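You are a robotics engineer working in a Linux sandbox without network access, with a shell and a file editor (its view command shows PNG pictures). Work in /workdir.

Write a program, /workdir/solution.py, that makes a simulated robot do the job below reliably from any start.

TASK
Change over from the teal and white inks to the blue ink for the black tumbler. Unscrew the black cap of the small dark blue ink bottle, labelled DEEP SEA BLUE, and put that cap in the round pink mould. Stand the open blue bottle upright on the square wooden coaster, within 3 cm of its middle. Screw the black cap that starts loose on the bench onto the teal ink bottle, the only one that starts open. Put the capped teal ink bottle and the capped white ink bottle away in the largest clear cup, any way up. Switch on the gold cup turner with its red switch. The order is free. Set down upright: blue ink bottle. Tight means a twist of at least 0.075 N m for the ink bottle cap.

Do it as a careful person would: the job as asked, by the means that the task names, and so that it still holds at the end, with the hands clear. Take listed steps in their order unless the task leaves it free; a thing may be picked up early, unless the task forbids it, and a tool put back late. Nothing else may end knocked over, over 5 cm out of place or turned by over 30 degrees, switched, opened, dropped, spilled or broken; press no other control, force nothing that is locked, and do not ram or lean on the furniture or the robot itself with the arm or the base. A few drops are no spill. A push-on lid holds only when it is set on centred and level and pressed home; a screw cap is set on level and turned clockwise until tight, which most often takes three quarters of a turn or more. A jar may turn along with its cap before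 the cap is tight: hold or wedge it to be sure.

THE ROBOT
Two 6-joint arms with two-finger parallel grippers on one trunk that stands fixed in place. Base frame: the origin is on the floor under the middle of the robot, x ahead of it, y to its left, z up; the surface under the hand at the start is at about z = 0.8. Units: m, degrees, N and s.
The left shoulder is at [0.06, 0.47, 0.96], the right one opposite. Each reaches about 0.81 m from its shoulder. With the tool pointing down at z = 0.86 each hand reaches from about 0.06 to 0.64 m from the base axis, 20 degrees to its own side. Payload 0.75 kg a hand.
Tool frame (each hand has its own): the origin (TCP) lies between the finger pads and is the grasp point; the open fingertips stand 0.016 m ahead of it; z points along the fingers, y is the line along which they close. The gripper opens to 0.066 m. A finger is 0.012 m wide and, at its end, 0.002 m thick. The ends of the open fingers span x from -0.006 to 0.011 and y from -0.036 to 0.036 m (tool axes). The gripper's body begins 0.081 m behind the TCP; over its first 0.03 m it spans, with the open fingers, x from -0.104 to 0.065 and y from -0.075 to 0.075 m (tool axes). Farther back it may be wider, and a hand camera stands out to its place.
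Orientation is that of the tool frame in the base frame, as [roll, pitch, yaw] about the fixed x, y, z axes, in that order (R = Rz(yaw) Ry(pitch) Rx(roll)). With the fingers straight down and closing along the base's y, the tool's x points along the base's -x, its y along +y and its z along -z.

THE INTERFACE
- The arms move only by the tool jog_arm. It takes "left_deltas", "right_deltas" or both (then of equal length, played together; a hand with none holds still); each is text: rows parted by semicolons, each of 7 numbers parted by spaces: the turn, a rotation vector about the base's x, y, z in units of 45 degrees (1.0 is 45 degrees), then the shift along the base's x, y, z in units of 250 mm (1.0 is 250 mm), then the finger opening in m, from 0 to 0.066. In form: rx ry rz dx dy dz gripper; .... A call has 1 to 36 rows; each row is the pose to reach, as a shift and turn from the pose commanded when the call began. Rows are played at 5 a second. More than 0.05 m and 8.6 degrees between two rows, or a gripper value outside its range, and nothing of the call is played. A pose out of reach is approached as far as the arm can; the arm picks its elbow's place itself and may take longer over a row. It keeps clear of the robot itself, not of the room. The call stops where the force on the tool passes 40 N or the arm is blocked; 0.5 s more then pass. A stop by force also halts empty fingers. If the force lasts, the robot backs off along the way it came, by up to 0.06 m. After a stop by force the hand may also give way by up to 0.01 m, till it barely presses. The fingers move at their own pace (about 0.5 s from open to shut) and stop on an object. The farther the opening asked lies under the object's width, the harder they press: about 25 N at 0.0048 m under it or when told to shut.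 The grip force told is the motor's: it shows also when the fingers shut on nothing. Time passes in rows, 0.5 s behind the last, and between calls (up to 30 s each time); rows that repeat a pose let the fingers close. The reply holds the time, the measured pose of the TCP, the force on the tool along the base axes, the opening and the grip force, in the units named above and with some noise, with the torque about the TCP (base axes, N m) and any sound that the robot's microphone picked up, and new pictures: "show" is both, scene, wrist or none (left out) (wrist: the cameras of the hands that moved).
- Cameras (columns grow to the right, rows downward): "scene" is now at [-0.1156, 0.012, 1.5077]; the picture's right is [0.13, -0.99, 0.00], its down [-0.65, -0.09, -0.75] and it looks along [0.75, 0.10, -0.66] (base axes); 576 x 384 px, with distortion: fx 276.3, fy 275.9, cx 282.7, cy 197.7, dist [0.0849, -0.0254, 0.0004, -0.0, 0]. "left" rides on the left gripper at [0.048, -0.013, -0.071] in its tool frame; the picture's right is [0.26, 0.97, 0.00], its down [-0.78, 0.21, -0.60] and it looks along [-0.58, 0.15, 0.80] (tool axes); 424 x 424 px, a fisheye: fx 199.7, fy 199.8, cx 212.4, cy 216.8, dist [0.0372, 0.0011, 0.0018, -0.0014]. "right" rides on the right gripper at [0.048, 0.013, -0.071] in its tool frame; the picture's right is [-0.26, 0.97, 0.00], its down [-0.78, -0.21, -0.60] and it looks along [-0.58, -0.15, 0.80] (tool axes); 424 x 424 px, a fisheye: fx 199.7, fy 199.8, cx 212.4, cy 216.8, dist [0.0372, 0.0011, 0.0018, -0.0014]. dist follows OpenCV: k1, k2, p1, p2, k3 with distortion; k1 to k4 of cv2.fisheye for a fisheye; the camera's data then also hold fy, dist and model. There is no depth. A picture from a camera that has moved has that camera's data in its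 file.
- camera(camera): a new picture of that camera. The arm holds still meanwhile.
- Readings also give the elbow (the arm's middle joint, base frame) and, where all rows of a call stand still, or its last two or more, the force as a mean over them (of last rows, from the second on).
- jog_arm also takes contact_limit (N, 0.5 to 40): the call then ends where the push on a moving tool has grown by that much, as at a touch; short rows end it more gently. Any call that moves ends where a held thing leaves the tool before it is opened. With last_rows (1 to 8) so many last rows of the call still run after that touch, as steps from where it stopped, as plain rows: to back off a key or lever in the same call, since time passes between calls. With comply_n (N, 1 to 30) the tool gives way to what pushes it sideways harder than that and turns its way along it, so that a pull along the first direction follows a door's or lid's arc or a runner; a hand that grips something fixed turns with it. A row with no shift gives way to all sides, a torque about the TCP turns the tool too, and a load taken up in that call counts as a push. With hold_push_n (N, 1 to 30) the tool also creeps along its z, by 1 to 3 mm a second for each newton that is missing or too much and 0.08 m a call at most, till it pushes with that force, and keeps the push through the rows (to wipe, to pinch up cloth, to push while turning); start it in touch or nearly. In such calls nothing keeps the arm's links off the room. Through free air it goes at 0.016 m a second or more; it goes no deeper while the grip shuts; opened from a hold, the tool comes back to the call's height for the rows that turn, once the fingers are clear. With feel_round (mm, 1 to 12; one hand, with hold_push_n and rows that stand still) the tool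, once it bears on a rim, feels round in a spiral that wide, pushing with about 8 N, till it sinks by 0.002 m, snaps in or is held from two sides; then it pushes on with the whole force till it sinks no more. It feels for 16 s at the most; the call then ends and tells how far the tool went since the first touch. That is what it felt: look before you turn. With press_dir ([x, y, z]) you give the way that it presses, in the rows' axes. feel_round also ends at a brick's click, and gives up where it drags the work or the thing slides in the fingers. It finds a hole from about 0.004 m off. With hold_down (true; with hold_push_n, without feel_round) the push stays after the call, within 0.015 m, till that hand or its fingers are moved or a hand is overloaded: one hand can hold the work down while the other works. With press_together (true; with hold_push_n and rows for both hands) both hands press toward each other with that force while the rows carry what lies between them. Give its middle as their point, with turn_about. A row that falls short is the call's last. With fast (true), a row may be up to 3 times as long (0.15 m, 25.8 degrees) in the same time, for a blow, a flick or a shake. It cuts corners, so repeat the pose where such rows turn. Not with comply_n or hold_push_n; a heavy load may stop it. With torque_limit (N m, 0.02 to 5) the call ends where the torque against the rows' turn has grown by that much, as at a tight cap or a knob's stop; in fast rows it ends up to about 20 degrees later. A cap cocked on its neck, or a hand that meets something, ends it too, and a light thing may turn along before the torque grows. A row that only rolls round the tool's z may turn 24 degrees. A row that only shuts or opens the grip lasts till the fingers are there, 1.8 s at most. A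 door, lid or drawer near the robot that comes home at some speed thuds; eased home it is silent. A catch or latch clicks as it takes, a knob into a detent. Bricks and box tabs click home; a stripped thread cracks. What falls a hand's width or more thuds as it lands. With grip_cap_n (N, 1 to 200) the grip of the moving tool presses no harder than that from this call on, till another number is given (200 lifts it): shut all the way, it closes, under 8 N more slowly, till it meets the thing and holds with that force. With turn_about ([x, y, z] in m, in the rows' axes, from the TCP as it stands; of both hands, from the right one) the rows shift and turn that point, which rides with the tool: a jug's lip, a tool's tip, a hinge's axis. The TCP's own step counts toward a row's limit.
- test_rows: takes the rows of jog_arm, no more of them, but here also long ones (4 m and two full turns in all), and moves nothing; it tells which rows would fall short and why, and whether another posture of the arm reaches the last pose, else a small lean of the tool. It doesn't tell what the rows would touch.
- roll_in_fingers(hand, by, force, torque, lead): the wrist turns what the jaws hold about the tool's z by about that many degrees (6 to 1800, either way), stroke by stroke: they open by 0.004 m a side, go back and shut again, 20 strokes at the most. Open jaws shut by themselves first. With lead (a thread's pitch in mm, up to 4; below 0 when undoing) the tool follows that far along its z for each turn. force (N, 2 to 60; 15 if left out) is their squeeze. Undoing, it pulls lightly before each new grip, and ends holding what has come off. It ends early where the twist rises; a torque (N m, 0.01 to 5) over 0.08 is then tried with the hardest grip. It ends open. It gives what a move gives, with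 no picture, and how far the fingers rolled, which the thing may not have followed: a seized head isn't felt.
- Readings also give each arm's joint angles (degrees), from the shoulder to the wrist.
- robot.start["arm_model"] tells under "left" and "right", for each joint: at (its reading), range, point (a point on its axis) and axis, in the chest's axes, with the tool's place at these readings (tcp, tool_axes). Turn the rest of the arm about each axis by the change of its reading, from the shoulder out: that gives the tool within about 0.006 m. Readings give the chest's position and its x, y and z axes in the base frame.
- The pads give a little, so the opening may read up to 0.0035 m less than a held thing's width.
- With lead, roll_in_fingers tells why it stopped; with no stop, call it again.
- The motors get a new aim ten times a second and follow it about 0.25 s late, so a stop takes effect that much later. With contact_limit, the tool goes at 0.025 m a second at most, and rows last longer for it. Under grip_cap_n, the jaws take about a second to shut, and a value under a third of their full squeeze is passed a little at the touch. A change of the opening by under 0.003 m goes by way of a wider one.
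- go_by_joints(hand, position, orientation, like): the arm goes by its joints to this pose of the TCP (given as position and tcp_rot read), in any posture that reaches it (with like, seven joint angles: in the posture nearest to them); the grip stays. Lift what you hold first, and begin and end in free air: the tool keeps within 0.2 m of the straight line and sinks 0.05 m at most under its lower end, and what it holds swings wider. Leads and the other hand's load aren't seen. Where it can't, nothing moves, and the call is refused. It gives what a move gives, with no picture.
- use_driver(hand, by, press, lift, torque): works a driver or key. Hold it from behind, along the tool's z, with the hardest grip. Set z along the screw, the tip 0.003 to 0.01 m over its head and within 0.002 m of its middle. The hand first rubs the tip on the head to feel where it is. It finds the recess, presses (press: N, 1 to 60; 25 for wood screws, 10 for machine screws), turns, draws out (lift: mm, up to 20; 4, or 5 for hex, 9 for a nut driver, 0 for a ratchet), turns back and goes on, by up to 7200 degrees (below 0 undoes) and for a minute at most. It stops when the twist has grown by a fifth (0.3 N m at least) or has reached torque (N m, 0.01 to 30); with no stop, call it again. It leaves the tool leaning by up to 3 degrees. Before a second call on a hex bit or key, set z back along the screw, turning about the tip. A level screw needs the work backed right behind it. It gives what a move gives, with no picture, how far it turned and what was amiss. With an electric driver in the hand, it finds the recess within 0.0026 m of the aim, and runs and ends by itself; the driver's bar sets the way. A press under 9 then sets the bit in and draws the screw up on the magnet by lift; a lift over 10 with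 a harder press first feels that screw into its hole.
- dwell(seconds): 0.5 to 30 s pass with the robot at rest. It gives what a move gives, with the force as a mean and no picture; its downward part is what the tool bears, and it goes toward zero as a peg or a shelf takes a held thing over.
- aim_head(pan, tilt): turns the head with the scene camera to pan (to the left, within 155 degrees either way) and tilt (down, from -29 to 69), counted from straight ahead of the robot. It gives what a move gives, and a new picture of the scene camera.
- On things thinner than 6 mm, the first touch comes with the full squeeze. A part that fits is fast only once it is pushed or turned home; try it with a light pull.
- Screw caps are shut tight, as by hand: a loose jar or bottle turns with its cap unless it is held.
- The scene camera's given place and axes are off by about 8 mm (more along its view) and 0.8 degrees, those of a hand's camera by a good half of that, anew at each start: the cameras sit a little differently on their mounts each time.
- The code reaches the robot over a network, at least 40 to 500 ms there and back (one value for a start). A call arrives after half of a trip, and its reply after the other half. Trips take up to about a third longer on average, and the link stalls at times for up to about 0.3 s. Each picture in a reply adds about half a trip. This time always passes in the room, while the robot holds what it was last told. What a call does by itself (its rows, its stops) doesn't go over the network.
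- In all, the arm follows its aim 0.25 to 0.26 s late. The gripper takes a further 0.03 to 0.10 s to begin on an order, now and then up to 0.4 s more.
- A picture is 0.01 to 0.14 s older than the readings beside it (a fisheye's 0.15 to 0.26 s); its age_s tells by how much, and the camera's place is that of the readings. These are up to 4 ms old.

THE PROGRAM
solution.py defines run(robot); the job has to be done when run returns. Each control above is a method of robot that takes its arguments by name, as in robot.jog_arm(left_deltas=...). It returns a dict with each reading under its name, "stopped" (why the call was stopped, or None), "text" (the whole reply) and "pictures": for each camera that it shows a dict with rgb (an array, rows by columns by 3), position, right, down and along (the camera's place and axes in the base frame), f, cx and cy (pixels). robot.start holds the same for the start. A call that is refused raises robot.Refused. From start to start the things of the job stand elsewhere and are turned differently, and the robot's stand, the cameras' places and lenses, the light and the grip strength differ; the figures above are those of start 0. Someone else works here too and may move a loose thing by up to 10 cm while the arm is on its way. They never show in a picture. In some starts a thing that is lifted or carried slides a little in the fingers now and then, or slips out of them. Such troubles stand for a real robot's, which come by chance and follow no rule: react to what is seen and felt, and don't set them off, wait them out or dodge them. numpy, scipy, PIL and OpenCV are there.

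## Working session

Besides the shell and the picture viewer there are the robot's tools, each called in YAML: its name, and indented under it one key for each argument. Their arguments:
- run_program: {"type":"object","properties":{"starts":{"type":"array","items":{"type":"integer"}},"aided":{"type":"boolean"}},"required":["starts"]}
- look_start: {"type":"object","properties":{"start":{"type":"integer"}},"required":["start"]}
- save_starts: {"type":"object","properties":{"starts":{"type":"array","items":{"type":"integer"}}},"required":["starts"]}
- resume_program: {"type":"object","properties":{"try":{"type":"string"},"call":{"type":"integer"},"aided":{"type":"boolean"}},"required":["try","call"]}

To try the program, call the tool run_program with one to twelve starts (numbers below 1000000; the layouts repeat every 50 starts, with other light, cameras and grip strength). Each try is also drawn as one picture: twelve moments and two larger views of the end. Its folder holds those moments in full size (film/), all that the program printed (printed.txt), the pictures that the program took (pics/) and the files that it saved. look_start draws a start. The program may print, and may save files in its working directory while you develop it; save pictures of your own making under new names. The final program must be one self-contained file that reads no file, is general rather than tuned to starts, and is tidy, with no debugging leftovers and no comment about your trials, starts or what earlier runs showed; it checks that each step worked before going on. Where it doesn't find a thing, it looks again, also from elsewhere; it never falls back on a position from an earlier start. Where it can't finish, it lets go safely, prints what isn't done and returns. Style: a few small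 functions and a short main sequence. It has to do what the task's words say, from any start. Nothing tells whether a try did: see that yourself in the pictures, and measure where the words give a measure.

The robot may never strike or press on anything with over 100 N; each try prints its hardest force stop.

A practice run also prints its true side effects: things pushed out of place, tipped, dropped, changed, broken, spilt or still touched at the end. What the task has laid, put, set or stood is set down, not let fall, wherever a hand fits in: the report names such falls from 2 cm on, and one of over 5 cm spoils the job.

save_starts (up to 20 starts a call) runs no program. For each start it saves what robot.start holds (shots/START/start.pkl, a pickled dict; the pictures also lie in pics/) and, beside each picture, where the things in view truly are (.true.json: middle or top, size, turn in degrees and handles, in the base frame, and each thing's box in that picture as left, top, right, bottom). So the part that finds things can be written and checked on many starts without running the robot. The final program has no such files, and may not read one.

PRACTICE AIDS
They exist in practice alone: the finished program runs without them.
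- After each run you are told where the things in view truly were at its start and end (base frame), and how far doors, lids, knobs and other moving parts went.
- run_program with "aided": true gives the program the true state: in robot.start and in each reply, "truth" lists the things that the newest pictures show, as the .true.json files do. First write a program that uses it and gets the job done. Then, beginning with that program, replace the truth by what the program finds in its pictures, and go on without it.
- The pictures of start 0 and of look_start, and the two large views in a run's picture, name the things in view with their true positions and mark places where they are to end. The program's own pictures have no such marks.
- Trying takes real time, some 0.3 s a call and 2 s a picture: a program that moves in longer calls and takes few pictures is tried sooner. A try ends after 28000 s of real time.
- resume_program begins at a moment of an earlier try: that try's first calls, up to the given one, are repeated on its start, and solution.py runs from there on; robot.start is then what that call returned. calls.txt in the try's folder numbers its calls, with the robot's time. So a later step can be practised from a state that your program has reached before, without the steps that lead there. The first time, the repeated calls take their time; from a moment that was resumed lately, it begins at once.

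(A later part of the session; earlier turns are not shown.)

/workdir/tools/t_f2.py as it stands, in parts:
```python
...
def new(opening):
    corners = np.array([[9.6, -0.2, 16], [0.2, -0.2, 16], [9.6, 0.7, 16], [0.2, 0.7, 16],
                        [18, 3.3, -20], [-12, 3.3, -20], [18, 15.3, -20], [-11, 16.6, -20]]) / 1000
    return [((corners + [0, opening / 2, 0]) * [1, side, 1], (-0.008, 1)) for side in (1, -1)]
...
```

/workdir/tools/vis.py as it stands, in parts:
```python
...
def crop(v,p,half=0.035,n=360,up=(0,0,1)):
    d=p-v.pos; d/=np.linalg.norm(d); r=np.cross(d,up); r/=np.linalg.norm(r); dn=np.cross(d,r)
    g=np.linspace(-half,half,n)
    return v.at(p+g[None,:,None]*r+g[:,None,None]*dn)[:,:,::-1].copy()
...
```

```bash
cd /workdir; cmp solution.py runs/042_start2017/solution.py && cmp solution.py runs/040_start1018/solution.py && echo "solution.py = tested build"; python3 -m py_compile solution.py && echo compiles; grep -nE "say\(|show\(|pickle|open\(|truth|TODO" solution.py; for d in runs/040_* runs/042_*; do t=$(tr '\n' '|' < $d/printed.txt); [ -n "$t" ] && echo "$d: $t"; done | cut -c1-230; sed -n 209,232p runs/042_start2005/calls.txt | tr '\n' ';'; python3 - <<'E'
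import glob
from PIL import Image, ImageDraw
ps=[p for p in sorted(glob.glob('/workdir/runs/042_start2005/pics/*.png')) if 235<=int(p.split('/')[-1][:3])<=300]
im=Image.new('RGB',(6*220,220*((len(ps)+5)//6)))
for i,p in enumerate(ps):
    a=Image.open(p).convert('RGB'); a=(a.crop((128,60,448,300)) if 'scene' in p else a.crop((92,92,332,332))).resize((220,220))
    ImageDraw.Draw(a).text((3,3),p.split('/')[-1],fill=(255,255,0)); im.paste(a,(220*(i%6),220*(i//6)))
im.save('/workdir/view/a05.png')
E
```

```text
solution.py = tested build
compiles
runs/040_start1018: put_white_in_cup: stopped in row 9 (left hand): the held thing left the tool; the commanded pose is now the measured one|put_white_in_cup: it was not found|tighten_teal_cap: it slid in the fingers|
runs/040_start1024: put_cap_on_teal: the thread did not take|
runs/040_start1027: put_cap_on_teal: the thread did not take|
runs/042_start2004: put_cap_on_teal: the thread did not take|
runs/042_start2005: tighten_teal_cap: the cap did not get tight|
runs/042_start2008: put_cap_on_teal: the thread did not take|
runs/042_start2014: put_cap_on_teal: the thread did not take|
runs/042_start2017: put_cap_on_teal: the thread did not take|
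209 315.9 s camera;210 318.3 s jog_arm;211 320.7 s jog_arm;212 322.3 s jog_arm;213 326.2 s jog_arm;214 327.8 s jog_arm;215 331.4 s go_by_joints;216 333.2 s jog_arm;217 334.8 s jog_arm;218 334.9 s camera;219 336.3 s jog_arm;220 336.4 s camera;221 338.2 s jog_arm;222 338.3 s camera;223 339.8 s jog_arm;224 339.9 s camera;225 342.1 s jog_arm;226 343.8 s jog_arm;227 345.4 s jog_arm;228 347.2 s jog_arm;229 358.4 s jog_arm;230 360.0 s jog_arm;231 362.4 s jog_arm;232 366.1 s go_by_joints;
```

View /workdir/view/a05.png

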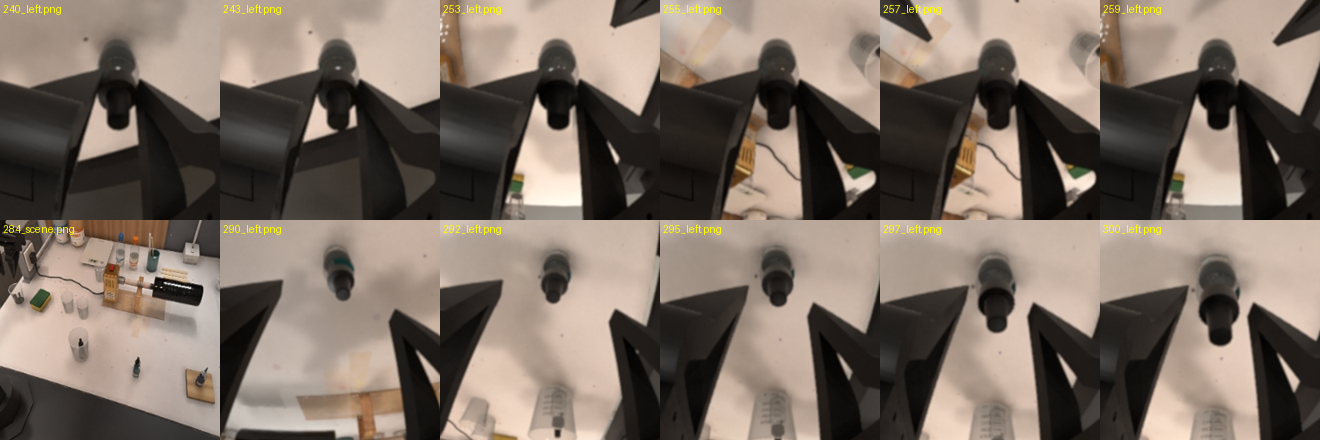

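```bash
cd /workdir && cmp solution.py dev/final_v2.txt && echo "identical to the tested build" && python3 -m py_compile solution.py && echo compiles && wc -l solution.py && grep -nE "open\(|truth|pickle|imwrite|\.save\(|np\.load|DEBUG" solution.py; echo "grep rc=$?"
```

```text
identical to the tested build
compiles
1153 solution.py
grep rc=1
```

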